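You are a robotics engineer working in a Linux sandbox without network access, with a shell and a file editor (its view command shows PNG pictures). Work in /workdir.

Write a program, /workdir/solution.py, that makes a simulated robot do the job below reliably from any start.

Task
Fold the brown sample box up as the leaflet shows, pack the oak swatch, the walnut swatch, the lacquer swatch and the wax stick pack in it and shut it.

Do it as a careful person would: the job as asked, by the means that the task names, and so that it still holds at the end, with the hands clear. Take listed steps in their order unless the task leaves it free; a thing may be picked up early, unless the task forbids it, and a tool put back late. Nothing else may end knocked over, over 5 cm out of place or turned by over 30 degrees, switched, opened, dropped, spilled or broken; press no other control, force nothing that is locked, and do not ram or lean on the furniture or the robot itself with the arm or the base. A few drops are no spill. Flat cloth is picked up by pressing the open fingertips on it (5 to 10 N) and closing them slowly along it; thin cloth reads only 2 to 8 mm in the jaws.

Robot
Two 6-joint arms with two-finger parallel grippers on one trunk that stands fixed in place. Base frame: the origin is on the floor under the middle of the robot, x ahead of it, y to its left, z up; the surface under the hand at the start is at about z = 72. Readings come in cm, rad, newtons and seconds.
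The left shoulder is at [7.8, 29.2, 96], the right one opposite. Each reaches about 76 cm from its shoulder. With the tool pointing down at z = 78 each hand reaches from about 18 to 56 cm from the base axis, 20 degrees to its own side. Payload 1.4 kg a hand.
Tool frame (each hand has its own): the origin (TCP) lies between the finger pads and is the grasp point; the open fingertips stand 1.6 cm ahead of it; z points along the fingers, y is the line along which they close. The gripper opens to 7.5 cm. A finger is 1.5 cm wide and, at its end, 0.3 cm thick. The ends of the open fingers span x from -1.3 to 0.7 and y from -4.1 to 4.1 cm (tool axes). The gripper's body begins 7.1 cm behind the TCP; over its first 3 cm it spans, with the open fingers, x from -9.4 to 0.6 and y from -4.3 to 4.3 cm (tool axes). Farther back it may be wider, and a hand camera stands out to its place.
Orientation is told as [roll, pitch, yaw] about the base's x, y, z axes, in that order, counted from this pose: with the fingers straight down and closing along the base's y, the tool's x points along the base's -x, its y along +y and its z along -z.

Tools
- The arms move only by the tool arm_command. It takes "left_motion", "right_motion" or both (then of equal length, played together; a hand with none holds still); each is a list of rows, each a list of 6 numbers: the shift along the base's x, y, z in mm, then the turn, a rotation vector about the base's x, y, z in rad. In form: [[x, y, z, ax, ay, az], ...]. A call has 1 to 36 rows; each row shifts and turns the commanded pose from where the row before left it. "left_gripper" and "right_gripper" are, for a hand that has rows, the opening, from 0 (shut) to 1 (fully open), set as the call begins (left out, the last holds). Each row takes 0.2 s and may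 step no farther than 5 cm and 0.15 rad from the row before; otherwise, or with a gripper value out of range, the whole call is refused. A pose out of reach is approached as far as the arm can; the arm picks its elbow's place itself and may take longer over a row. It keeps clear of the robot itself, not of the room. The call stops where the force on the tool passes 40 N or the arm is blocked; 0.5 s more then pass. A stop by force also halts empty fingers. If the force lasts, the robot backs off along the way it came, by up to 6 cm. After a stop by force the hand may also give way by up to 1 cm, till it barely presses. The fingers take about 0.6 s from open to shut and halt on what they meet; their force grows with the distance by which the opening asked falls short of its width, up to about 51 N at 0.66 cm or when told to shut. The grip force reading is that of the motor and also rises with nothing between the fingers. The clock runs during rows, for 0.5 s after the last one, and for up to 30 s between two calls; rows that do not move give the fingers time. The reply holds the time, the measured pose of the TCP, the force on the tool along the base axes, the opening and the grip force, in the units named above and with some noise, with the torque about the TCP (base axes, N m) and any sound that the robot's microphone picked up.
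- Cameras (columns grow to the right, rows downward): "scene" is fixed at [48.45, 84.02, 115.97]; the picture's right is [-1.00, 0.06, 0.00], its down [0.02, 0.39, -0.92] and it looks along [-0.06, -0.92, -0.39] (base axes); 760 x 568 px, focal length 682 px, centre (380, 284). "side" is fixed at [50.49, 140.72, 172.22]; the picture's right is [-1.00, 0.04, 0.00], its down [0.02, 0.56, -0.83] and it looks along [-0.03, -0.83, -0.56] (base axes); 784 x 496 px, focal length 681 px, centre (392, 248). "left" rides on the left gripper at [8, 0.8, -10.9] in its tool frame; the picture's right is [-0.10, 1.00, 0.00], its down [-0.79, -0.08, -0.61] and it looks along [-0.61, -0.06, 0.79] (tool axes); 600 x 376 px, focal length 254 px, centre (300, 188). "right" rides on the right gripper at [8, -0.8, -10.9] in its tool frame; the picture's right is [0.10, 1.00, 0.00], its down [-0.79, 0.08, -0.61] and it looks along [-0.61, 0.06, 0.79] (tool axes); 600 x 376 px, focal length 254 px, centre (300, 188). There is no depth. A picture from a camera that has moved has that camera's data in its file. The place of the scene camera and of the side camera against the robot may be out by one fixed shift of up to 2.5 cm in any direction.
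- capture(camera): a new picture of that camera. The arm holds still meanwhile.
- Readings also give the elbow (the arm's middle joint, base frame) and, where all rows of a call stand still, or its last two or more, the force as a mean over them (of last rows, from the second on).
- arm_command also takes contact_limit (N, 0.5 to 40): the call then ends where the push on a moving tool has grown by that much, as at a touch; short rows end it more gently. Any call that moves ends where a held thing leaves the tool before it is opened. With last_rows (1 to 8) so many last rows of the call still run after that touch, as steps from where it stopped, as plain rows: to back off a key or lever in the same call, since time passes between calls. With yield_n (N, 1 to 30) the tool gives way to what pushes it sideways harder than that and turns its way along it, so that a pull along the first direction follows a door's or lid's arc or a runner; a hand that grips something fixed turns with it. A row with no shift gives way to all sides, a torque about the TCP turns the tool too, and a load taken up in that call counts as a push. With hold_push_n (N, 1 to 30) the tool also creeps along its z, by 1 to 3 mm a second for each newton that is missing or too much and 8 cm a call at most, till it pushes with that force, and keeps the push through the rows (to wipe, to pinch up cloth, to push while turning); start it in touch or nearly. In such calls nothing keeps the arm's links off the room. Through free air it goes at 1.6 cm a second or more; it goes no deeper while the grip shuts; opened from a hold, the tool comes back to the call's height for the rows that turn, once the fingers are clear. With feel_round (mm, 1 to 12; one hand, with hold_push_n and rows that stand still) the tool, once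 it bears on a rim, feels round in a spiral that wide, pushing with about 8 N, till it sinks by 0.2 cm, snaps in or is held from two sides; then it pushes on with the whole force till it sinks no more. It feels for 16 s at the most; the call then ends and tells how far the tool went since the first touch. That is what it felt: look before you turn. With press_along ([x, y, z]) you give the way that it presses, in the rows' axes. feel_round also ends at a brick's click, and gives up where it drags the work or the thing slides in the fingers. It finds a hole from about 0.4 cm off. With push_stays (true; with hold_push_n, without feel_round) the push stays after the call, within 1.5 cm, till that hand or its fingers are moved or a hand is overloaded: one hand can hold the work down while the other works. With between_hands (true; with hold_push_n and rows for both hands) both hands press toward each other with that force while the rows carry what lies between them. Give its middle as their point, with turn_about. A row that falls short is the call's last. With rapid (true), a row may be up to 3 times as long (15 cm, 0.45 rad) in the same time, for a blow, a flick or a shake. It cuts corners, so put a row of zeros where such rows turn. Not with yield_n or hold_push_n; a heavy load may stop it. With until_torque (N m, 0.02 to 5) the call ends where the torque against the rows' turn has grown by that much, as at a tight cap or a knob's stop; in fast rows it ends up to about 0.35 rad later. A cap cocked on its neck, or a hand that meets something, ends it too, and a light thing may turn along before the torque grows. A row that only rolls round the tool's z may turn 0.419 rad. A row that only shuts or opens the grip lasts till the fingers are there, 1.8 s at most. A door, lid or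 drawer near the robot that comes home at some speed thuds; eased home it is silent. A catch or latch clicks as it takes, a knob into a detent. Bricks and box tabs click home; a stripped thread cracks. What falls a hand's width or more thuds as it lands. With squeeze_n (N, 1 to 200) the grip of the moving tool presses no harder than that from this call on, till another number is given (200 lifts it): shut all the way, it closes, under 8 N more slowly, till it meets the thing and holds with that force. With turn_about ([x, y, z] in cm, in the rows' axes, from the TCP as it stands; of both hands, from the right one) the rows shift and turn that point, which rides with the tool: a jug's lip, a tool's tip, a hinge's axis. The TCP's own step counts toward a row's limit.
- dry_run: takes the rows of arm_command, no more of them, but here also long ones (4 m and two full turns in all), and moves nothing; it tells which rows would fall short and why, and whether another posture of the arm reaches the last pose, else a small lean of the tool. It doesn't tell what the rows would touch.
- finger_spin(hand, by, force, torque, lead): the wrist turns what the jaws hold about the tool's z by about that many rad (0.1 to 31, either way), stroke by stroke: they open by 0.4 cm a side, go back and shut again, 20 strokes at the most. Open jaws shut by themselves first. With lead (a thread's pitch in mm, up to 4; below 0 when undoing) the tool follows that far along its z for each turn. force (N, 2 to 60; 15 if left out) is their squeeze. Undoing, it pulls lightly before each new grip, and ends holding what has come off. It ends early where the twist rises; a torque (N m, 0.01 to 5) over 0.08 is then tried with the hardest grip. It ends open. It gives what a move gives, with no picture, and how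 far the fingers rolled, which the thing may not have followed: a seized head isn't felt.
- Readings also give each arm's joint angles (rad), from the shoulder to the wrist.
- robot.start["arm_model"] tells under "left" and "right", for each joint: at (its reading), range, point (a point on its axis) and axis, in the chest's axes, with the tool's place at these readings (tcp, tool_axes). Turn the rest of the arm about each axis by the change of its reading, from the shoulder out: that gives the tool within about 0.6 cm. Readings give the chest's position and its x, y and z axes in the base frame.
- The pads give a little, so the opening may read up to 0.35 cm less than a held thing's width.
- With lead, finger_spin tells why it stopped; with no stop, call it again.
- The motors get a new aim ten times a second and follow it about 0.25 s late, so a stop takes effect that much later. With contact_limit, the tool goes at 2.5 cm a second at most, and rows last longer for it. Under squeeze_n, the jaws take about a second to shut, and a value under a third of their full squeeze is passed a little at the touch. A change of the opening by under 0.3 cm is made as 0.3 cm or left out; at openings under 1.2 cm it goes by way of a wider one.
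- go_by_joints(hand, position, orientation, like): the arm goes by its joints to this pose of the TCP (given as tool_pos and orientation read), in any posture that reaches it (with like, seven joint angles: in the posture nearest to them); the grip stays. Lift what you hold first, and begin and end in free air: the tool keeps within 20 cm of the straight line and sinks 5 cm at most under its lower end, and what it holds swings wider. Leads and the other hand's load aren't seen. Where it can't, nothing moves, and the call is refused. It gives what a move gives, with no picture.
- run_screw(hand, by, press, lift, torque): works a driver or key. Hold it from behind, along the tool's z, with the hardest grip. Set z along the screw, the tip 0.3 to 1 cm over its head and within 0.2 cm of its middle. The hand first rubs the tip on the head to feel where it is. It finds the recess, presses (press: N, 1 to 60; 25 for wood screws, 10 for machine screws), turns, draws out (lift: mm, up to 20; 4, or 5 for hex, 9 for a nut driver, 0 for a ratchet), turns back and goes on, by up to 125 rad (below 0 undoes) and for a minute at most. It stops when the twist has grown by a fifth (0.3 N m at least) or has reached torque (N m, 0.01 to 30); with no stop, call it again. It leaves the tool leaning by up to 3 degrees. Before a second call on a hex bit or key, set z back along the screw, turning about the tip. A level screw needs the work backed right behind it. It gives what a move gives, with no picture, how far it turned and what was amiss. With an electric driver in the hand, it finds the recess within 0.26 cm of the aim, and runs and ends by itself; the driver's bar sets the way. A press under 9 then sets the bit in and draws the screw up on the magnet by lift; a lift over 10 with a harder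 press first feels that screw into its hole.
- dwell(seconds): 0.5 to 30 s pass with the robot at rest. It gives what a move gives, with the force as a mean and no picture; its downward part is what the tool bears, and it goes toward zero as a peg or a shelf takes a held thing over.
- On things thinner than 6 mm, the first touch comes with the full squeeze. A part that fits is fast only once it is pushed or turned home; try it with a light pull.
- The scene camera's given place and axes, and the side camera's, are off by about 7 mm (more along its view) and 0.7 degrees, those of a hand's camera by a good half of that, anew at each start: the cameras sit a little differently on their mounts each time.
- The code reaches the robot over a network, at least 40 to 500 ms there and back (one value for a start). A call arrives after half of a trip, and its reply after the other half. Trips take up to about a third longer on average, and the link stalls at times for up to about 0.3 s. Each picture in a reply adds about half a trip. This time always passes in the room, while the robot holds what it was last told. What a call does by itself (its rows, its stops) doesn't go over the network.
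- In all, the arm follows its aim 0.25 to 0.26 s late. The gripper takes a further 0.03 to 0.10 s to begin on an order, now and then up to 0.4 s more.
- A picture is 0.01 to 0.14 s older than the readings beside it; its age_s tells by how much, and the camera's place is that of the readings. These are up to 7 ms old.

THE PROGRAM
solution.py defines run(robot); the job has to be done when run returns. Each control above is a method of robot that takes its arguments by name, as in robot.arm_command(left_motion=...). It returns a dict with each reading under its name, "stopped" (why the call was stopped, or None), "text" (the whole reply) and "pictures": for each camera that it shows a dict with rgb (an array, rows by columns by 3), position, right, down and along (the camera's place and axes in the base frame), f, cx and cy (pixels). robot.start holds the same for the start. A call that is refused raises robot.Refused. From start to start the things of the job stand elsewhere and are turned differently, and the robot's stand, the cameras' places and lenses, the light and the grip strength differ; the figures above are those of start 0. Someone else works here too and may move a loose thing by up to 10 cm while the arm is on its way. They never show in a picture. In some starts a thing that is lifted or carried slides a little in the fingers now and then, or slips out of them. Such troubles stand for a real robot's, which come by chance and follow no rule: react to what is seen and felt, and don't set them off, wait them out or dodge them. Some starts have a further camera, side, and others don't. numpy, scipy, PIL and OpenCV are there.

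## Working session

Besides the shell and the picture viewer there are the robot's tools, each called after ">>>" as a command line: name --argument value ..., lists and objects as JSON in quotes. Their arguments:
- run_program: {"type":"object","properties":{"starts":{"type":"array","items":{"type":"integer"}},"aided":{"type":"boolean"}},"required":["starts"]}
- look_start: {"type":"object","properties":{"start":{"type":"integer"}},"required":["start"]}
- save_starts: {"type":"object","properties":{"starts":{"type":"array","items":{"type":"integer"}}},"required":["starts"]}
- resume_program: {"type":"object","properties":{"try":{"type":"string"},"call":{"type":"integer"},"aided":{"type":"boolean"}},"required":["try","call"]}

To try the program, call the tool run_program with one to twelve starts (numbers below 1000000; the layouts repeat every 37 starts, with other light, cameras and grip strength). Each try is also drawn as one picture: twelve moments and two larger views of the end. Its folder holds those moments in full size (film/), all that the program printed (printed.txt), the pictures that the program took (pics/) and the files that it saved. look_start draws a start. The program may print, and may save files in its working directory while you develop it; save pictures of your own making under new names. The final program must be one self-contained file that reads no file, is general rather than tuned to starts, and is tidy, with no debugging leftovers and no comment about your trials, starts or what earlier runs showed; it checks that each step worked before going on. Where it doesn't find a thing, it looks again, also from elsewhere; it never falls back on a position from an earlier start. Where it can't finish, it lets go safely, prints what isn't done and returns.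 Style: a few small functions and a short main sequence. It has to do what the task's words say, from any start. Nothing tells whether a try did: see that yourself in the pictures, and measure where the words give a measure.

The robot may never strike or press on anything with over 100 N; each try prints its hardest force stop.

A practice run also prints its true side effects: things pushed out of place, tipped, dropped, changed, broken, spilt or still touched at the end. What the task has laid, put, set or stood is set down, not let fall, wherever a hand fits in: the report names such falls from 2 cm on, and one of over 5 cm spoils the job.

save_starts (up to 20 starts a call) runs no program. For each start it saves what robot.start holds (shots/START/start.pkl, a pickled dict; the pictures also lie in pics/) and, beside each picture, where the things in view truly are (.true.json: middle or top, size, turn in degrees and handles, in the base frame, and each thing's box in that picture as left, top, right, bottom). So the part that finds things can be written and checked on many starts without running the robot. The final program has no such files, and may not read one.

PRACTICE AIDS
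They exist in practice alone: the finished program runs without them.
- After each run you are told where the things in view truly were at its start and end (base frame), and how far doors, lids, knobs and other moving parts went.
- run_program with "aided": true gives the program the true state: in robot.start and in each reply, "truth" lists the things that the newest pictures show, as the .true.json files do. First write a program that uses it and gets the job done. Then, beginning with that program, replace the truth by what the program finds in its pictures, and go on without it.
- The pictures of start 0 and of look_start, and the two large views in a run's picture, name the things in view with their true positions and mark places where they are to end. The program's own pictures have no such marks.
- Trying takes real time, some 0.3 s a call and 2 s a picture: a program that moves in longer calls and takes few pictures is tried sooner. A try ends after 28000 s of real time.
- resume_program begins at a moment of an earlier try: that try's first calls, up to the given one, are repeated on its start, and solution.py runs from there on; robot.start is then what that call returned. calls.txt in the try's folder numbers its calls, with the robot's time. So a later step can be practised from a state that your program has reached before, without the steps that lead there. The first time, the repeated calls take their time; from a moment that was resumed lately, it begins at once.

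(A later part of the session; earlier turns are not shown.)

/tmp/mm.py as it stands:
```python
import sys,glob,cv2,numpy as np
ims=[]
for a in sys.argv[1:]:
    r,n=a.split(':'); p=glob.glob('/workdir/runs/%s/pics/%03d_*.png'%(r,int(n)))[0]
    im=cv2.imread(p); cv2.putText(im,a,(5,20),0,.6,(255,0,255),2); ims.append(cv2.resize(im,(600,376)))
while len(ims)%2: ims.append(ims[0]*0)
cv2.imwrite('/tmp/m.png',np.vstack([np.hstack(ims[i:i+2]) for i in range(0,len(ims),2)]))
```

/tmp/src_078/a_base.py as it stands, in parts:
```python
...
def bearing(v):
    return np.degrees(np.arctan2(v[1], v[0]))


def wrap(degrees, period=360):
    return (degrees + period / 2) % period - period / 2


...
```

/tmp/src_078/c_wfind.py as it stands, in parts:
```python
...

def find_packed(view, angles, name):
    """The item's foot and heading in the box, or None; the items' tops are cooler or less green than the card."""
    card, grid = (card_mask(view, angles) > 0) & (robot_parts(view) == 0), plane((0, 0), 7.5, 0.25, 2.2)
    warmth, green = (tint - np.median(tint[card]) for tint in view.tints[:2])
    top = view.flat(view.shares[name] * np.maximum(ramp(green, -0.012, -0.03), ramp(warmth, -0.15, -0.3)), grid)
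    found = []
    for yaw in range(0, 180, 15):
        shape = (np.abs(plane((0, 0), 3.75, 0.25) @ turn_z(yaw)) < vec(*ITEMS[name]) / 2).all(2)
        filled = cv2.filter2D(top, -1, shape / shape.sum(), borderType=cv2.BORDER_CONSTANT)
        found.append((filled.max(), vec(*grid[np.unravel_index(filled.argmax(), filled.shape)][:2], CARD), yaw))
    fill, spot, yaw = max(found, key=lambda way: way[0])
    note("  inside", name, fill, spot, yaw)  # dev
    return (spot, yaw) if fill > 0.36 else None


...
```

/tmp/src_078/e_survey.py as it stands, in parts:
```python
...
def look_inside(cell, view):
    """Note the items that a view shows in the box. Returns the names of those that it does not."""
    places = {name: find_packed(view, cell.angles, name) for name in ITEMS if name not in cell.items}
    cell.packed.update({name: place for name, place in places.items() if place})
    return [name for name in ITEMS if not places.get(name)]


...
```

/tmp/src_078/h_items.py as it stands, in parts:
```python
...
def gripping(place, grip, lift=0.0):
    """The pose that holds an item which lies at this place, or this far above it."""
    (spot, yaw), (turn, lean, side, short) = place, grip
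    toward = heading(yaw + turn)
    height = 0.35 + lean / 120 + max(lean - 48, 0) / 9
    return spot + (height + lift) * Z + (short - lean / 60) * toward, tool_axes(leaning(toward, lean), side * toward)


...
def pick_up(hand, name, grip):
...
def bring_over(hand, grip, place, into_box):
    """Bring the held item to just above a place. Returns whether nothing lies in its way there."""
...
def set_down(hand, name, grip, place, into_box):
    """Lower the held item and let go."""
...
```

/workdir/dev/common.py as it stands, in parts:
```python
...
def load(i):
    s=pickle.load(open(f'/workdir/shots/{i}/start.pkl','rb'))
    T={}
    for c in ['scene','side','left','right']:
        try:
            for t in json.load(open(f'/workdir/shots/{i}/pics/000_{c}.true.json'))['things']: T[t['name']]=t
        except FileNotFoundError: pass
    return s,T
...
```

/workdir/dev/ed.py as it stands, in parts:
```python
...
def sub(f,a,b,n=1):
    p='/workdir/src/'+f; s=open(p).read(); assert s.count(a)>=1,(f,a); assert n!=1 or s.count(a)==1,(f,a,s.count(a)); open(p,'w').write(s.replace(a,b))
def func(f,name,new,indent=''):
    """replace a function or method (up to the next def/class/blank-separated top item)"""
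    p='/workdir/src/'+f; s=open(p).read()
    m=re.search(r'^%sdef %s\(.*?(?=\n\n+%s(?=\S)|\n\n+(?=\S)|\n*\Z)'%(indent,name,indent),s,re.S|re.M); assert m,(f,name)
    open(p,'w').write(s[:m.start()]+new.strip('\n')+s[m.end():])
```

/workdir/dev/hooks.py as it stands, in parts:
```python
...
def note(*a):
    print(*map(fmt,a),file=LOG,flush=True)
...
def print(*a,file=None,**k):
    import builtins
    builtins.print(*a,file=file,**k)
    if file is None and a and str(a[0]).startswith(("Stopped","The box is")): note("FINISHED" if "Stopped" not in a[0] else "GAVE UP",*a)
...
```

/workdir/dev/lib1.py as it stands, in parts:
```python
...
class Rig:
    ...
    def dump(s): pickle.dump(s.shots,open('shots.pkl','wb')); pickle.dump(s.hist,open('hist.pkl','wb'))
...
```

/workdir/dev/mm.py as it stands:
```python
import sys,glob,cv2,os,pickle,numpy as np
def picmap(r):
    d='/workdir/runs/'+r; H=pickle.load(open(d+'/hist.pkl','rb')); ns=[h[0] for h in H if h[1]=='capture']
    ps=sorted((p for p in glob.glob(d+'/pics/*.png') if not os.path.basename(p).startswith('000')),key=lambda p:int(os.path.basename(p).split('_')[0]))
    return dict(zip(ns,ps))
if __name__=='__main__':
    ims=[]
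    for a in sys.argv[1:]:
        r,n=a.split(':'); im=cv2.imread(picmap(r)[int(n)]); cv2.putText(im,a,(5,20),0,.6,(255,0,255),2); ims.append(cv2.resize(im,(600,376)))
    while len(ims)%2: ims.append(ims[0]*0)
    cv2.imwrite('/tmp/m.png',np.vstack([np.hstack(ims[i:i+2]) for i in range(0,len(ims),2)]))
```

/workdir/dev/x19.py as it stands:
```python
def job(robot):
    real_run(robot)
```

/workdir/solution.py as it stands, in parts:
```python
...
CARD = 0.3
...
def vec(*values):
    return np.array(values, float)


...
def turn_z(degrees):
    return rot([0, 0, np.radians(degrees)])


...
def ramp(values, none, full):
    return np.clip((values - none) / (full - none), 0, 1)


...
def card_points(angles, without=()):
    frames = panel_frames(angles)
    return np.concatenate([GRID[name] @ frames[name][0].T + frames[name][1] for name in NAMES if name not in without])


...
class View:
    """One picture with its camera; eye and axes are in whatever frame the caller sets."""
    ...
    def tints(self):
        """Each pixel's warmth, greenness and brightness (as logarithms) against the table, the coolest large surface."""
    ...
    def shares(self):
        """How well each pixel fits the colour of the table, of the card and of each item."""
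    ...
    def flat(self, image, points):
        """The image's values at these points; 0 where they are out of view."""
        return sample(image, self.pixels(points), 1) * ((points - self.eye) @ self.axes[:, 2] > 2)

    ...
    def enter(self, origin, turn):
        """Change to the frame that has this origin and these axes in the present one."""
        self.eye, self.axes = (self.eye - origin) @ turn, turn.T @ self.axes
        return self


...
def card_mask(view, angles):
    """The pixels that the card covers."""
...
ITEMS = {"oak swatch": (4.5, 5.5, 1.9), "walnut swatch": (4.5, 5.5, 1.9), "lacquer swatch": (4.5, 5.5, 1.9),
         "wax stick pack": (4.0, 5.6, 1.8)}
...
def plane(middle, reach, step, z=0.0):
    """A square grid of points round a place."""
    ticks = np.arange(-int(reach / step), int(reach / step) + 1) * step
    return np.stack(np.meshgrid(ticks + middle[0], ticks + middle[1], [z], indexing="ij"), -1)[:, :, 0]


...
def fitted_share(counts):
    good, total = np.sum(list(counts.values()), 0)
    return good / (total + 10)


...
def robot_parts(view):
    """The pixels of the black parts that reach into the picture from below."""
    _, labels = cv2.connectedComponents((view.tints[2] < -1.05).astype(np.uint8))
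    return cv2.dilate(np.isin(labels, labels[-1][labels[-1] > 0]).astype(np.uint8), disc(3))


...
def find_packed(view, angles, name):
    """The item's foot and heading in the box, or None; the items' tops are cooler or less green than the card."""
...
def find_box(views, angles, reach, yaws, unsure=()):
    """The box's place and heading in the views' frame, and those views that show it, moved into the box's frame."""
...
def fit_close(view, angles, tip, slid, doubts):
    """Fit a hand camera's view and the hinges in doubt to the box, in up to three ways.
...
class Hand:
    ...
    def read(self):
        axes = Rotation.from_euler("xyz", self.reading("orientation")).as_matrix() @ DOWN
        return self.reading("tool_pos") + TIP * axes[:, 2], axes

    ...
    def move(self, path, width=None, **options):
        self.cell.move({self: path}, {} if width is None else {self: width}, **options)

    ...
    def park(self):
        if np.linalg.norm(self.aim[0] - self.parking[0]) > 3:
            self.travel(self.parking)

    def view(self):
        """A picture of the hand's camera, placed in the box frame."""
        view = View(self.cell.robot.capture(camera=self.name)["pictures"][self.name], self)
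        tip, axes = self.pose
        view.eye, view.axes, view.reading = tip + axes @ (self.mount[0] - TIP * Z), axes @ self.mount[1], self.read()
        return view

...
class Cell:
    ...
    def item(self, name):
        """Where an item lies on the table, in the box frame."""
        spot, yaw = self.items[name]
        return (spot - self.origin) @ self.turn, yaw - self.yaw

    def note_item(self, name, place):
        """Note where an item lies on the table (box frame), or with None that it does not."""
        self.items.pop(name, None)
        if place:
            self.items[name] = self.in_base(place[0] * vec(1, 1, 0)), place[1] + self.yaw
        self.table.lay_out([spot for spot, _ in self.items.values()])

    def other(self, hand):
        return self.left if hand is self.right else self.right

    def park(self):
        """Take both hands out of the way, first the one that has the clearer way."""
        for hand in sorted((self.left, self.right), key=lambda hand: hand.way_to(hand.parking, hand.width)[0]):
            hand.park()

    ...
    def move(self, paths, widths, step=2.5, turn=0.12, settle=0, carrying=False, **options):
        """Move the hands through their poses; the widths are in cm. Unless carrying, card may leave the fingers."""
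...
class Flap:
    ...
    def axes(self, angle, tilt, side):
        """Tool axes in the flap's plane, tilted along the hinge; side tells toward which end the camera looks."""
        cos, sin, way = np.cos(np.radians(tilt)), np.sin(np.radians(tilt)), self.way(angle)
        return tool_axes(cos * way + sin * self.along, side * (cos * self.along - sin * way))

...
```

```bash
cd /workdir; cat dev/mk2 dev/strip; sed -n 1,40p dev/sights.py; grep -n "SQUARE" src/*.py | head; grep -h "inside" runs/077_start*/log.txt | head -60; grep -h "^END" runs/077_start*/log.txt | head -3
```

```text
#!/usr/bin/env python3
# mk2 experiment.py [checkpoint.pkl]
import sys,glob,base64,zlib,py_compile
s=''.join(open(f).read() for f in sorted(glob.glob('/workdir/src/[a-y]_*.py')))+open('/workdir/dev/hooks.py').read()+open(sys.argv[1]).read()
s+='\nBLOB=%r\n'%(base64.b64encode(zlib.compress(open(sys.argv[2],'rb').read())).decode() if len(sys.argv)>2 else None)
open('/workdir/solution.py','w').write(s); py_compile.compile('/workdir/solution.py',doraise=True)
#!/usr/bin/env python3
# strip [out]: the final program, without development lines; lists unused names
import sys,glob,ast,re,py_compile
out=sys.argv[1] if len(sys.argv)>1 else '/workdir/solution.py'
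parts=[]
for f in sorted(glob.glob('/workdir/src/[a-y]_*.py')):
    parts.append(''.join(l for l in open(f) if not l.rstrip().endswith('# dev')).strip('\n'))
s='\n\n\n'.join(parts)+'\n'
s=re.sub(r', "[^"]*"  # devarg\n',', ',s)
open(out,'w').write(s); py_compile.compile(out,doraise=True)
t=ast.parse(s)
used={n.id for n in ast.walk(t) if isinstance(n,ast.Name) and isinstance(n.ctx,ast.Load)}|{n.attr for n in ast.walk(t) if isinstance(n,ast.Attribute) and isinstance(n.ctx,ast.Load)}
import builtins
defined=set(dir(builtins))
for n in ast.walk(t):
    if isinstance(n,(ast.FunctionDef,ast.ClassDef)):
        defined.add(n.name)
        if n.name not in used and n.name not in('run','__init__'): print('unused def',n.name)
    if isinstance(n,(ast.Import,ast.ImportFrom)):
        for a in n.names:
            defined.add(a.asname or a.name)
            if (a.asname or a.name) not in used: print('unused import',a.name)
    if isinstance(n,ast.Name) and isinstance(n.ctx,ast.Store): defined.add(n.id)
    if isinstance(n,ast.arg): defined.add(n.arg)
    if isinstance(n,ast.ExceptHandler) and n.name: defined.add(n.name)
    if isinstance(n,ast.FunctionDef):
        loads={m.id for m in ast.walk(n) if isinstance(m,ast.Name) and isinstance(m.ctx,ast.Load)}
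        for a in n.args.args+n.args.kwonlyargs:
            if a.arg not in loads and a.arg not in('self','_'): print('unused arg',n.name,a.arg)
        for m in ast.walk(n):
            if isinstance(m,ast.Name) and isinstance(m.ctx,ast.Store) and m.id not in loads and m.id!='_': print('unused local',n.name,m.id)
for n in t.body:
    if isinstance(n,ast.Assign):
        for m in ast.walk(n):
            if isinstance(m,ast.Name) and isinstance(m.ctx,ast.Store) and m.id not in used: print('unused global',m.id)
for n in ast.walk(t):
    if isinstance(n,ast.Name) and isinstance(n.ctx,ast.Load) and n.id not in defined: print('UNDEFINED',n.id,n.lineno)
print(len(s.split('\n')),'lines; longest',max(map(len,s.split('\n'))))
# sights.py RUN_startK:n ... : replay item sights; draw outlines -> /tmp/m.png
import sys,json,pickle
sys.path.insert(0,'/workdir/dev')
_a=sys.argv[1:]
exec(open('/workdir/dev/pinch2.py').read().split("if __name__")[0])
from mm import picmap
def pic(p):
    j=json.load(open(p[:-4]+'.json')); j['rgb']=np.array(Image.open(p).convert('RGB')); return j
_C={}
def sight(r,n):
    if r not in _C: _C[r]=pickle.load(open('/workdir/runs/%s/cps.pkl'%r,'rb')),picmap(r),open('/workdir/runs/%s/log.txt'%r).read()
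    C,P,L=_C[r]; p=P[n]; name=re.search(r'sight %d ([a-z ]+?) (\[|None)'%n,L)[1]
    cell=cellat(C,n-1); hand=getattr(cell,'left' if 'left' in p else 'right'); v=View(pic(p),hand); tip,axes=hand.pose
    v.eye,v.axes=tip+axes@(hand.mount[0]-TIP*Z),axes@hand.mount[1]
    return cell,hand,v,name
def item_outline(view, name, spot, yaw):
    return cv2.convexHull(view.pixels(CORNERS * ITEMS[name] @ turn_z(yaw).T + spot).astype(np.float32))[:, 0]


def crop(v,name,outs,spot,extra=None):
    c=v.pixels(spot+Z); s=v.f/np.linalg.norm(spot-v.eye); R=int(6*s); sc=130/R
    M=np.array([[sc,0,130-c[0]*sc],[0,sc,100-c[1]*sc]]); M2=M.copy(); M2[:,2]+=sc/2-.5
    im=cv2.warpAffine(v.rgb if extra is None else extra,M2,(260,200),flags=cv2.INTER_LINEAR)
    for o,col in zip(outs,((255,0,0),(0,255,0))):
        if o: cv2.polylines(im,[np.round((item_outline(v,name,*o)*sc+M[:,2]-.5)*8).astype(np.int32)],True,col,1,cv2.LINE_AA,3)
    return im
def allsights(run):
    return [(os.path.basename(d),int(n)) for d in sorted(glob.glob('/workdir/runs/%s*'%run)) for n in re.findall(r'sight (\d+)',open(d+'/log.txt').read())]
if __name__=='__main__':
    ims=[]
    for a in _a:
        r,n=a.split(':'); cell,hand,v,name=sight(r,int(n)); spot,yaw=cell.item(name)
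        f=find_item([v],cell.angles,name,spot,14,yaw); im=crop(v,name,[f,fit_item(v,name,spot,hidden_parts(v,cell.angles),yaw)[:2]],spot)
        cv2.putText(im,'%s:%s z%.1f y%.0f'%(r[9:],n,f[0][2],wrap(f[1]-yaw,180)) if f else 'none',(3,14),0,.45,(255,0,255),1); ims.append(im)
        if os.environ.get('M'):
            w,g,s=v.tints; ims.append(crop(v,name,[f],spot,np.clip(np.dstack([128+w*700,128+g*700,128+s*120]),0,255).astype('u1')))
    grid(ims,6)
src/f_fold.py:5:SQUARE = dict.fromkeys(SIDES, 92)
src/f_fold.py:310:        turn_flap(hand, Flap({**cell.angles, **SQUARE}, name), start, limit, how, 0 if hold else 3)
src/h_items.py:185:    walls = card_points({**cell.angles, **SQUARE})[::7]
  inside oak swatch 0.81047565 [-3.5,4.25,0.3] 90
  inside walnut swatch 0.8004885 [3.25,4.0,0.3] 0
  inside lacquer swatch 0.5227228 [-2.75,-1.5,0.3] 0
  inside wax stick pack 0.7878984 [3.25,-1.5,0.3] 0
  inside oak swatch 0.0610318 [-5.25,-5.0,0.3] 0
  inside walnut swatch 0.001081389 [-5.75,0.75,0.3] 0
  inside lacquer swatch 0.0 [-7.5,-7.5,0.3] 0
  inside wax stick pack 0.012037697 [-5.25,-5.25,0.3] 165
  inside oak swatch 0.7697115 [-3.5,4.25,0.3] 0
  inside walnut swatch 0.7396531 [3.0,3.75,0.3] 0
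  inside lacquer swatch 0.7375974 [-3.0,-1.5,0.3] 90
  inside wax stick pack 0.45004913 [3.0,-1.75,0.3] 0
  inside oak swatch 0.009451668 [-4.75,1.0,0.3] 90
  inside walnut swatch 0.00077868195 [-1.0,1.25,0.3] 75
  inside lacquer swatch 0.0 [-7.5,-7.5,0.3] 0
  inside wax stick pack 1.0547881e-06 [-3.25,2.25,0.3] 75
  inside oak swatch 0.82805836 [-3.25,4.25,0.3] 0
  inside walnut swatch 0.7273742 [3.0,4.0,0.3] 0
  inside lacquer swatch 0.47752553 [-2.75,-1.25,0.3] 0
  inside wax stick pack 0.97870976 [3.25,-1.5,0.3] 0
  inside oak swatch 0.0015533146 [0.5,5.0,0.3] 0
  inside walnut swatch 7.946482e-05 [-3.5,5.0,0.3] 0
  inside lacquer swatch 0.0 [-7.5,-7.5,0.3] 0
  inside wax stick pack 5.5949356e-05 [-1.75,5.0,0.3] 165
  inside oak swatch 0.8149011 [-3.0,4.25,0.3] 0
  inside walnut swatch 0.74720174 [3.25,4.5,0.3] 0
  inside lacquer swatch 0.71890277 [-3.25,-1.25,0.3] 90
  inside wax stick pack 0.86733896 [3.25,-2.25,0.3] 90
  inside oak swatch 0.12593143 [-4.75,-5.5,0.3] 90
  inside walnut swatch 0.0012454324 [-5.0,0.5,0.3] 0
  inside lacquer swatch 0.0 [-7.5,-7.5,0.3] 0
  inside wax stick pack 0.04295583 [-4.75,-5.75,0.3] 90
  inside oak swatch 0.8174328 [-3.25,4.5,0.3] 0
  inside walnut swatch 0.7575282 [3.5,3.0,0.3] 90
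  inside lacquer swatch 0.5756127 [-3.25,-1.0,0.3] 90
  inside wax stick pack 0.9835428 [3.25,-2.0,0.3] 0
  inside oak swatch 0.0027383137 [-4.25,1.0,0.3] 90
  inside walnut swatch 0.00066440675 [-3.75,0.5,0.3] 0
  inside lacquer swatch 0.0 [-7.5,-7.5,0.3] 0
  inside wax stick pack 0.00014200184 [-4.75,0.25,0.3] 0
  inside oak swatch 0.82965827 [-3.0,4.5,0.3] 0
  inside walnut swatch 0.6832172 [2.75,3.75,0.3] 0
  inside lacquer swatch 0.0 [-7.5,-7.5,0.3] 0
  inside oak swatch 0.82874024 [-3.0,4.5,0.3] 0
  inside walnut swatch 0.7318865 [2.75,3.75,0.3] 0
  inside lacquer swatch 0.76853406 [-3.25,-2.25,0.3] 90
  inside wax stick pack 0.99066395 [3.0,-1.75,0.3] 0
  inside oak swatch 0.0012357299 [-3.25,0.5,0.3] 0
  inside walnut swatch 0.00020792022 [-3.25,0.25,0.3] 0
  inside lacquer swatch 0.0 [-7.5,-7.5,0.3] 0
  inside wax stick pack 2.0284092e-06 [-0.75,1.0,0.3] 90
  inside oak swatch 0.82384145 [-3.25,4.5,0.3] 0
  inside walnut swatch 0.78682125 [2.75,4.0,0.3] 0
  inside lacquer swatch 0.67350024 [-3.25,-0.5,0.3] 90
  inside wax stick pack 0.9560636 [3.5,-1.75,0.3] 0
  inside oak swatch 0.005854967 [-4.75,1.0,0.3] 90
  inside walnut swatch 0.002666028 [-4.25,0.5,0.3] 0
  inside lacquer swatch 0.0 [-7.5,-7.5,0.3] 0
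  inside wax stick pack 0.0 [-7.5,-7.5,0.3] 0
  inside oak swatch 0.8143193 [-3.25,4.5,0.3] 0
END back=88 sideR=90 sideL=90 front=89 top=92 lid=94 fearR=90 fearL=90 wingR=100 inner=179 wingL=88 tuck=85
END fearL=90 sideL=90 top=92 front=89 inner=179 back=88 fearR=90 sideR=90 wingL=100 lid=95 tuck=85 wingR=102
END front=89 sideR=90 top=93 fearR=90 back=88 inner=179 sideL=90 fearL=90 wingR=102 lid=95 wingL=100 tuck=85
```

```bash
cd /workdir; mkdir -p /tmp/ins; cat > dev/ins.py <<'E'
# ins.py: collect views into the packed box -> /tmp/ins/data.pkl
import glob,re,pickle,json,os,sys
from PIL import Image
exec(open('/workdir/solution.py').read())
data=[]
for d in sorted(glob.glob('/workdir/runs/0[67]*_start*')):
    if not os.path.exists(d+'/looks.pkl') or not os.path.exists(d+'/log.txt'): continue
    L=open(d+'/log.txt').read().split('\n')
    if not any('  inside' in l for l in L): continue
    looks={l['n']:l for l in pickle.load(open(d+'/looks.pkl','rb'))}
    C=pickle.load(open(d+'/cps.pkl','rb'))
    for a,b in zip(L,L[1:]):
        if a.startswith('look') and b.startswith('  inside'):
            n=int(a.split()[1]); l=looks[n]
            st=pickle.loads(C[n-1])['cell']
            data.append(dict(run=os.path.basename(d),n=n,rgb=l['rgb'],f=l['f'],centre=l['centre'],eye=l['eye'],axes=l['axes'],angles=l['angles'],packed=st['packed'],items=list(st['items'])))
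print(len(data), sum(x['angles']['back']+x['angles']['lid']>150 for x in data))
ang=[x for x in data if x['angles']['back']+x['angles']['lid']<100][-1]['angles']
for n in (717,719):
    j=json.load(open(f'/workdir/runs/078_start99/pics/{n}_right.json')); j['rgb']=np.array(Image.open(f'/workdir/runs/078_start99/pics/{n}_right.png').convert('RGB'))
    v=View(j).enter(vec(40,0,72),np.eye(3)); a=dict(ang)
    spot,yaw,vs=find_box([v],a,20,np.arange(-180,180,5),['back','lid','wingR','wingL','tuck'])
    v=vs[0]; v,a,counts=fit_close(v,a,v.eye+10*v.axes[:,2],0.4,dict(back=20,lid=10,wingR=8,wingL=8))
    print(spot,yaw,fitted_share(counts),{k:round(x) for k,x in a.items()})
    for name in ITEMS: print(name,find_packed(v,a,name))
    data.append(dict(run='078_start99',n=n,rgb=v.rgb,f=v.f,centre=v.centre,eye=v.eye,axes=v.axes,angles=a,packed={},items=[]))
pickle.dump(data,open('/tmp/ins/data.pkl','wb'))
E
python3 dev/ins.py
```

```text
52 19
[-0.39680239 -9.95289182  0.        ] -165.5900550695238 0.8571428571428571 {'front': 90, 'inner': 180, 'back': 31, 'lid': 3, 'tuck': 75, 'sideR': 90, 'fearR': 90, 'bearR': 94, 'wingR': 100, 'sideL': 90, 'fearL': 90, 'bearL': 96, 'wingL': 100}
oak swatch (array([-3.25,  4.5 ,  0.3 ]), 90)
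walnut swatch (array([2.75, 3.5 , 0.3 ]), 0)
lacquer swatch (array([-3.  , -1.75,  0.3 ]), 90)
wax stick pack None
[-0.93360082 -9.84802203  0.        ] -166.1113119717095 0.8587570621468926 {'front': 90, 'inner': 180, 'back': 30, 'lid': 2, 'tuck': 75, 'sideR': 90, 'fearR': 90, 'bearR': 94, 'wingR': 100, 'sideL': 90, 'fearL': 90, 'bearL': 96, 'wingL': 96}
oak swatch (array([-3.25,  4.5 ,  0.3 ]), 90)
walnut swatch (array([2.75, 3.5 , 0.3 ]), 0)
lacquer swatch (array([-3.  , -1.75,  0.3 ]), 90)
wax stick pack (array([0.75, 4.25, 0.3 ]), 90)
```

```bash
cd /workdir; cat > dev/ins2.py <<'E'
import pickle
exec(open('/workdir/solution.py').read())
D=pickle.load(open('/tmp/ins/data.pkl','rb'))
def mk(x):
    v=View(dict(rgb=x['rgb'],position=x['eye'],right=x['axes'][:,0],down=x['axes'][:,1],along=x['axes'][:,2],f=x['f'],cx=x['centre'][0],cy=x['centre'][1])); return v
def foot(grid,name,place,grow): return (np.abs((grid-place[0])@turn_z(place[1]))[...,:2]<vec(*ITEMS[name][:2])/2+grow).all(2)
def fill(view,angles,name,others,w,zero=None,grow=.5):
    card, grid = (card_mask(view, angles) > 0) & (robot_parts(view) == 0), plane((0, 0), 7.5, 0.25, 2.2)
    warmth, green = (tint - np.median(tint[card]) for tint in view.tints[:2])
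    top = view.flat(view.shares[name] * np.maximum(ramp(green, -0.012, -0.03), ramp(warmth, -0.15, -0.3)), grid)
    cov=np.zeros(top.shape,bool)
    for o,p in others.items(): cov|=foot(grid,o,p,grow)
    top=top*(1-w*cov)
    if zero is not None: top=top*~foot(grid,name,zero,1.0)
    found=[]
    for yaw in range(0, 180, 15):
        shape = (np.abs(plane((0, 0), 3.75, 0.25) @ turn_z(yaw)) < vec(*ITEMS[name]) / 2).all(2)
        filled = cv2.filter2D(top, -1, shape / shape.sum(), borderType=cv2.BORDER_CONSTANT)
        found.append((filled.max(), vec(*grid[np.unravel_index(filled.argmax(), filled.shape)][:2], CARD), yaw))
    return max(found,key=lambda w:w[0])
for x in D:
    a=x['angles']
    if a['back']+a['lid']>150: continue
    v=mk(x); P=x['packed']
    if x['run'].startswith('078'): P={'oak swatch':(vec(-3.2,4.3,.3),90),'walnut swatch':(vec(3.2,4.3,.3),0),'lacquer swatch':(vec(-3.2,-1.8,.3),90)}
    s='%-12s %4d '%(x['run'],x['n'])
    for name in ITEMS:
        O={o:p for o,p in P.items() if o!=name}
        f0=fill(v,a,name,O,0); f1=fill(v,a,name,O,.5)
        z=f1[1:] if name in P else None
        n0=fill(v,a,name,O,0,z)[0]; n1=fill(v,a,name,O,.5,z)[0]
        s+='| %s%s %.2f %.2f neg %.2f %.2f '%(name[:3],'*' if name in P else '?' if name not in x['items'] else ' ',f0[0],f1[0],n0,n1)
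    print(s)
E
python3 dev/ins2.py
```

```text
072_start42   816 | oak* 0.83 0.83 neg 0.03 0.02 | wal* 0.76 0.76 neg 0.05 0.02 | lac* 0.43 0.43 neg 0.00 0.00 | wax* 0.96 0.96 neg 0.35 0.18 
072_start49   902 | oak* 0.81 0.81 neg 0.01 0.01 | wal* 0.70 0.70 neg 0.16 0.09 | lac* 0.58 0.58 neg 0.00 0.00 | wax* 0.93 0.93 neg 0.28 0.16 
072_start51   727 | oak* 0.83 0.83 neg 0.03 0.02 | wal* 0.81 0.81 neg 0.07 0.04 | lac* 0.38 0.38 neg 0.00 0.00 | wax* 0.96 0.96 neg 0.24 0.12 
072_start54   659 | oak? 0.06 0.06 neg 0.06 0.06 | wal  0.00 0.00 neg 0.00 0.00 | lac  0.00 0.00 neg 0.00 0.00 | wax  0.00 0.00 neg 0.00 0.00 
072_start54   810 | oak* 0.83 0.83 neg 0.01 0.01 | wal* 0.79 0.79 neg 0.06 0.03 | lac* 0.06 0.06 neg 0.00 0.00 | wax* 0.96 0.96 neg 0.26 0.13 
072_start54   826 | oak* 0.83 0.83 neg 0.01 0.00 | wal* 0.80 0.80 neg 0.07 0.07 | lac? 0.06 0.06 neg 0.06 0.06 | wax* 0.96 0.96 neg 0.26 0.13 
072_start59   734 | oak* 0.78 0.78 neg 0.02 0.01 | wal* 0.69 0.69 neg 0.08 0.04 | lac* 0.01 0.01 neg 0.00 0.00 | wax* 0.91 0.91 neg 0.32 0.16 
072_start59   750 | oak* 0.80 0.80 neg 0.02 0.01 | wal* 0.71 0.71 neg 0.09 0.09 | lac? 0.04 0.04 neg 0.04 0.04 | wax* 0.92 0.92 neg 0.26 0.16 
072_start59   795 | oak* 0.47 0.39 neg 0.32 0.24 | wal* 0.21 0.14 neg 0.15 0.10 | lac* 0.00 0.00 neg 0.00 0.00 | wax* 0.31 0.30 neg 0.12 0.09 
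072_start59   851 | oak* 0.00 0.00 neg 0.00 0.00 | wal* 0.03 0.02 neg 0.00 0.00 | lac* 0.00 0.00 neg 0.00 0.00 | wax* 0.00 0.00 neg 0.00 0.00 
072_start59   966 | oak* 0.00 0.00 neg 0.00 0.00 | wal* 0.00 0.00 neg 0.00 0.00 | lac* 0.00 0.00 neg 0.00 0.00 | wax* 0.00 0.00 neg 0.00 0.00 
072_start63   694 | oak* 0.80 0.80 neg 0.02 0.01 | wal* 0.70 0.70 neg 0.06 0.03 | lac* 0.84 0.76 neg 0.08 0.07 | wax* 0.93 0.93 neg 0.24 0.12 
072_start63   730 | oak* 0.02 0.01 neg 0.01 0.01 | wal* 0.03 0.03 neg 0.02 0.01 | lac* 0.00 0.00 neg 0.00 0.00 | wax* 0.03 0.02 neg 0.02 0.02 
072_start63   783 | oak* 0.01 0.01 neg 0.01 0.01 | wal* 0.02 0.01 neg 0.02 0.01 | lac* 0.00 0.00 neg 0.00 0.00 | wax* 0.02 0.01 neg 0.02 0.01 
072_start63   842 | oak* 0.01 0.01 neg 0.01 0.00 | wal* 0.00 0.00 neg 0.00 0.00 | lac* 0.00 0.00 neg 0.00 0.00 | wax* 0.00 0.00 neg 0.00 0.00 
072_start63   895 | oak* 0.15 0.12 neg 0.04 0.04 | wal* 0.01 0.00 neg 0.01 0.00 | lac* 0.00 0.00 neg 0.00 0.00 | wax* 0.08 0.06 neg 0.03 0.02 
072_start66   802 | oak* 0.83 0.83 neg 0.02 0.01 | wal* 0.79 0.79 neg 0.07 0.03 | lac* 0.72 0.72 neg 0.00 0.00 | wax* 0.98 0.98 neg 0.23 0.11 
072_start67   667 | oak* 0.83 0.83 neg 0.09 0.09 | wal* 0.76 0.76 neg 0.06 0.03 | lac* 0.78 0.78 neg 0.00 0.00 | wax? 0.29 0.15 neg 0.29 0.15 
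072_start67   694 | oak* 0.82 0.82 neg 0.01 0.01 | wal* 0.79 0.79 neg 0.07 0.03 | lac* 0.80 0.80 neg 0.01 0.01 | wax* 0.95 0.95 neg 0.29 0.15 
072_start71   706 | oak* 0.82 0.82 neg 0.01 0.00 | wal* 0.80 0.80 neg 0.04 0.02 | lac* 0.64 0.64 neg 0.00 0.00 | wax* 0.95 0.95 neg 0.22 0.11 
077_start75   744 | oak* 0.81 0.81 neg 0.01 0.00 | wal* 0.80 0.78 neg 0.04 0.02 | lac* 0.52 0.52 neg 0.00 0.00 | wax* 0.79 0.78 neg 0.26 0.13 
077_start81   669 | oak* 0.77 0.77 neg 0.01 0.00 | wal* 0.74 0.70 neg 0.06 0.03 | lac* 0.74 0.74 neg 0.00 0.00 | wax* 0.45 0.45 neg 0.11 0.05 
077_start82   809 | oak* 0.83 0.83 neg 0.04 0.02 | wal* 0.73 0.70 neg 0.04 0.02 | lac* 0.48 0.48 neg 0.00 0.00 | wax* 0.98 0.96 neg 0.22 0.11 
077_start83  1022 | oak* 0.81 0.81 neg 0.03 0.03 | wal* 0.75 0.75 neg 0.06 0.03 | lac* 0.72 0.72 neg 0.00 0.00 | wax* 0.87 0.87 neg 0.20 0.10 
077_start85   648 | oak* 0.82 0.82 neg 0.04 0.02 | wal* 0.76 0.69 neg 0.07 0.04 | lac* 0.58 0.58 neg 0.00 0.00 | wax* 0.98 0.98 neg 0.23 0.12 
077_start87   662 | oak* 0.83 0.83 neg 0.01 0.01 | wal* 0.68 0.68 neg 0.05 0.03 | lac? 0.00 0.00 neg 0.00 0.00 | wax  0.23 0.11 neg 0.23 0.11 
077_start87   707 | oak* 0.83 0.83 neg 0.02 0.01 | wal* 0.73 0.71 neg 0.07 0.03 | lac* 0.77 0.77 neg 0.03 0.03 | wax* 0.99 0.95 neg 0.18 0.09 
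077_start89   719 | oak* 0.82 0.82 neg 0.03 0.02 | wal* 0.79 0.76 neg 0.05 0.03 | lac* 0.67 0.65 neg 0.00 0.00 | wax* 0.96 0.96 neg 0.24 0.12 
077_start90   787 | oak* 0.81 0.81 neg 0.01 0.01 | wal* 0.79 0.78 neg 0.06 0.03 | lac* 0.69 0.69 neg 0.00 0.00 | wax* 0.92 0.90 neg 0.26 0.13 
077_start92   818 | oak? 0.17 0.17 neg 0.17 0.17 | wal  0.00 0.00 neg 0.00 0.00 | lac  0.00 0.00 neg 0.00 0.00 | wax  0.00 0.00 neg 0.00 0.00 
077_start92   927 | oak* 0.81 0.81 neg 0.02 0.01 | wal* 0.71 0.71 neg 0.07 0.05 | lac* 0.52 0.52 neg 0.00 0.00 | wax* 0.98 0.97 neg 0.28 0.14 
077_start93   744 | oak* 0.81 0.81 neg 0.02 0.01 | wal* 0.77 0.77 neg 0.07 0.04 | lac* 0.49 0.47 neg 0.00 0.00 | wax* 0.97 0.93 neg 0.25 0.12 
077_start94   794 | oak* 0.82 0.80 neg 0.03 0.01 | wal* 0.77 0.77 neg 0.06 0.03 | lac* 0.61 0.61 neg 0.00 0.00 | wax* 0.99 0.99 neg 0.19 0.09 
078_start99   717 | oak* 0.83 0.83 neg 0.00 0.00 | wal* 0.78 0.78 neg 0.08 0.04 | lac* 0.76 0.76 neg 0.00 0.00 | wax? 0.36 0.18 neg 0.36 0.18 
078_start99   719 | oak* 0.83 0.83 neg 0.00 0.00 | wal* 0.78 0.78 neg 0.08 0.04 | lac* 0.75 0.75 neg 0.00 0.00 | wax? 0.36 0.18 neg 0.36 0.18 
```

```bash
cd /workdir; python3 - <<'E'
exec(open('/workdir/dev/ed.py').read())
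sub('c_wfind.py','''def find_packed(view, angles, name):
    """The item's foot and heading in the box, or None; the items' tops are cooler or less green than the card."""
''','''def footprint(points, name, yaw, margin=0.0):
    """Which of these points, taken from an item's middle, the item covers."""
    return (np.abs(points @ turn_z(yaw))[..., :2] < vec(*ITEMS[name][:2]) / 2 + margin).all(-1)


def find_packed(view, angles, name, packed):
    """The item's foot and heading in the box, or None.

    The items' tops are cooler or less green than the card; what is seen on another packed item counts for half.
    """
''')
sub('c_wfind.py','''    found = []
    for yaw in range(0, 180, 15):
        shape = (np.abs(plane((0, 0), 3.75, 0.25) @ turn_z(yaw)) < vec(*ITEMS[name]) / 2).all(2)
''','''    taken = [footprint(grid - spot, other, yaw, 0.5) for other, (spot, yaw) in packed.items() if other != name]
    top, found = top * (1 - 0.5 * np.any(taken, 0)), []
    for yaw in range(0, 180, 15):
        shape = footprint(plane((0, 0), 3.75, 0.25), name, yaw)
''')
sub('e_survey.py','find_packed(view, cell.angles, name) for','find_packed(view, cell.angles, name, cell.packed) for')
func('h_items.py','carry','''def deliver(hand, name, grip, places, into_box):
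    """Take the held item to the first of its places that proves to be free."""
    if into_box:
        places = [(spot + outward * vec(0.8 * np.sign(spot[0]), -1.2 * (spot[1] < 0), 0), yaw)
                  for spot, yaw in places for outward in (0, 1)]
    for place in places:
        if bring_over(hand, grip, place, into_box) or place is places[-1]:
            return set_down(hand, name, grip, place, into_box)
        note("  blocked place")  # dev
        hand.move([gripping(place, grip, 7)], step=1, carrying=True)


def carry(cell, name, way, into_box):
    """Move an item. One that is lost on the way, well clear of the card, lies on the table below the hand."""
    hand, grip, places = way
    note("--- carry", name, hand.name, *grip, *places[0], len(places))  # dev
    cell.other(hand).park()
    try:
        pick_up(hand, name, grip)
        deliver(hand, name, grip, places, into_box)
    except Failed:
        tip, axes = hand.pose
        if name not in {**cell.items, **cell.packed} and cdist([tip[:2]], card_points(cell.angles)[:, :2]).min() > 7:
            cell.note_item(name, (tip, bearing(axes[:, 0]) - grip[0]))
        raise
''')
E
sed -n '/^def set_down/,/^def plan_pack/p' src/h_items.py | tail -42; grep -n "def bearing" -A3 src/a_base.py; grep -n "def tool_axes" -A8 src/*.py; dev/strip; diff /tmp/solution_078.py solution.py | wc -l
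cat > /tmp/chk.py <<'E'
import pickle
exec(open('/workdir/solution.py').read())
D=pickle.load(open('/tmp/ins/data.pkl','rb'))
for x in D[-2:]+[x for x in D if x['run']=='072_start67']+[x for x in D if x['run']=='077_start92']:
    v=View(dict(rgb=x['rgb'],position=x['eye'],right=x['axes'][:,0],down=x['axes'][:,1],along=x['axes'][:,2],f=x['f'],cx=x['centre'][0],cy=x['centre'][1]))
    P=x['packed'] if not x['run'].startswith('078') else {'oak swatch':(vec(-3.2,4.3,.3),90),'walnut swatch':(vec(3.2,4.3,.3),0),'lacquer swatch':(vec(-3.2,-1.8,.3),90)}
    print(x['run'],x['n'],len(P),[bool(find_packed(v,x['angles'],n,P)) for n in ITEMS])
for g in [(90,12,1,0),(0,30,-1,0),(194,46,1,1.2)]:
    tip,axes=gripping((vec(30,5,0),37),g); print(wrap(bearing(axes[:,0])-g[0]-37,180))
E
python3 /tmp/chk.py
```

```text
    hand.move([gripping(place, grip, 0.6), gripping(place, grip, -0.5)], step=0.4, settle=1, carrying=True)
    where(hand, "set", "-"), note("  lies", truth_item(hand.cell, name))  # dev
    if not hand.loaded:
        raise Slipped(f"the {name} left the fingers")
    hand.move([gripping(place, grip, -0.1)], width + 1.2 if into_box else 7.5, settle=2, squeeze_n=200)
    place = place[0] - 0.25 * slide * Y, place[1] + 90 * (abs(width - held_width(name, grip)) > 0.65 + abs(wrap(grip[0], 90)) / 16)
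    if into_box:
        hand.cell.packed[name] = place
    else:
        hand.cell.note_item(name, place)
    tip, axes = hand.aim
    hand.move([(tip + 2.5 * Z - 0.8 * Y * into_box, axes), (tip + 7 * Z - 1.3 * Y * into_box, axes)], step=1.2)


def deliver(hand, name, grip, places, into_box):
    """Take the held item to the first of its places that proves to be free."""
    if into_box:
        places = [(spot + outward * vec(0.8 * np.sign(spot[0]), -1.2 * (spot[1] < 0), 0), yaw)
                  for spot, yaw in places for outward in (0, 1)]
    for place in places:
        if bring_over(hand, grip, place, into_box) or place is places[-1]:
            return set_down(hand, name, grip, place, into_box)
        note("  blocked place")  # dev
        hand.move([gripping(place, grip, 7)], step=1, carrying=True)


def carry(cell, name, way, into_box):
    """Move an item. One that is lost on the way, well clear of the card, lies on the table below the hand."""
    hand, grip, places = way
    note("--- carry", name, hand.name, *grip, *places[0], len(places))  # dev
    cell.other(hand).park()
    try:
        pick_up(hand, name, grip)
        deliver(hand, name, grip, places, into_box)
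    except Failed:
        tip, axes = hand.pose
        if name not in {**cell.items, **cell.packed} and cdist([tip[:2]], card_points(cell.angles)[:, :2]).min() > 7:
            cell.note_item(name, (tip, bearing(axes[:, 0]) - grip[0]))
        raise


def plan_pack(cell, name):
56:def bearing(v):
57-    return np.degrees(np.arctan2(v[1], v[0]))
58-
59-
src/a_base.py:68:def tool_axes(back, camera):
src/a_base.py-69-    """The tool's axes when its body lies toward `back` of the fingertips and its camera toward `camera`."""
src/a_base.py-70-    z = -unit(back)
src/a_base.py-71-    x = unit(camera - (camera @ z) * z)
src/a_base.py-72-    return np.array([x, np.cross(z, x), z]).T
src/a_base.py-73-
src/a_base.py-74-
src/a_base.py-75-def leaning(toward, degrees):
src/a_base.py-76-    return np.cos(np.radians(degrees)) * Z + np.sin(np.radians(degrees)) * toward
2481 lines; longest 135
51
078_start99 717 3 [True, True, True, False]
078_start99 719 3 [True, True, True, False]
072_start67 667 3 [True, True, True, False]
072_start67 694 4 [True, True, True, True]
072_start67 730 4 [False, False, False, False]
077_start92 818 0 [False, False, False, False]
077_start92 927 4 [True, True, True, True]
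077_start92 963 4 [False, False, False, False]
1.4210854715202004e-14
0.0
0.0
```

```bash
cd /workdir; timeout 400 dev/dry x19.py 25 4 2>&1 | tail -8; dev/strip; md5sum solution.py; cp solution.py /tmp/solution_079.py; rm -rf /tmp/src_079; cp -r src /tmp/src_079; grep -c "# dev" solution.py
```

```text
25 FINISHED The box is folded, packed and shut. carry 7 steer 6 haz 3 unr 0 23.6s | plan_pinch plan_pinch plan_press  | 
4 FINISHED The box is folded, packed and shut. carry 8 steer 6 haz 2 unr 0 24.0s | plan_pinch plan_pinch plan_press  | 
2481 lines; longest 135
4b76edfb0a56ac80939f95f2062a666d  solution.py
0
```

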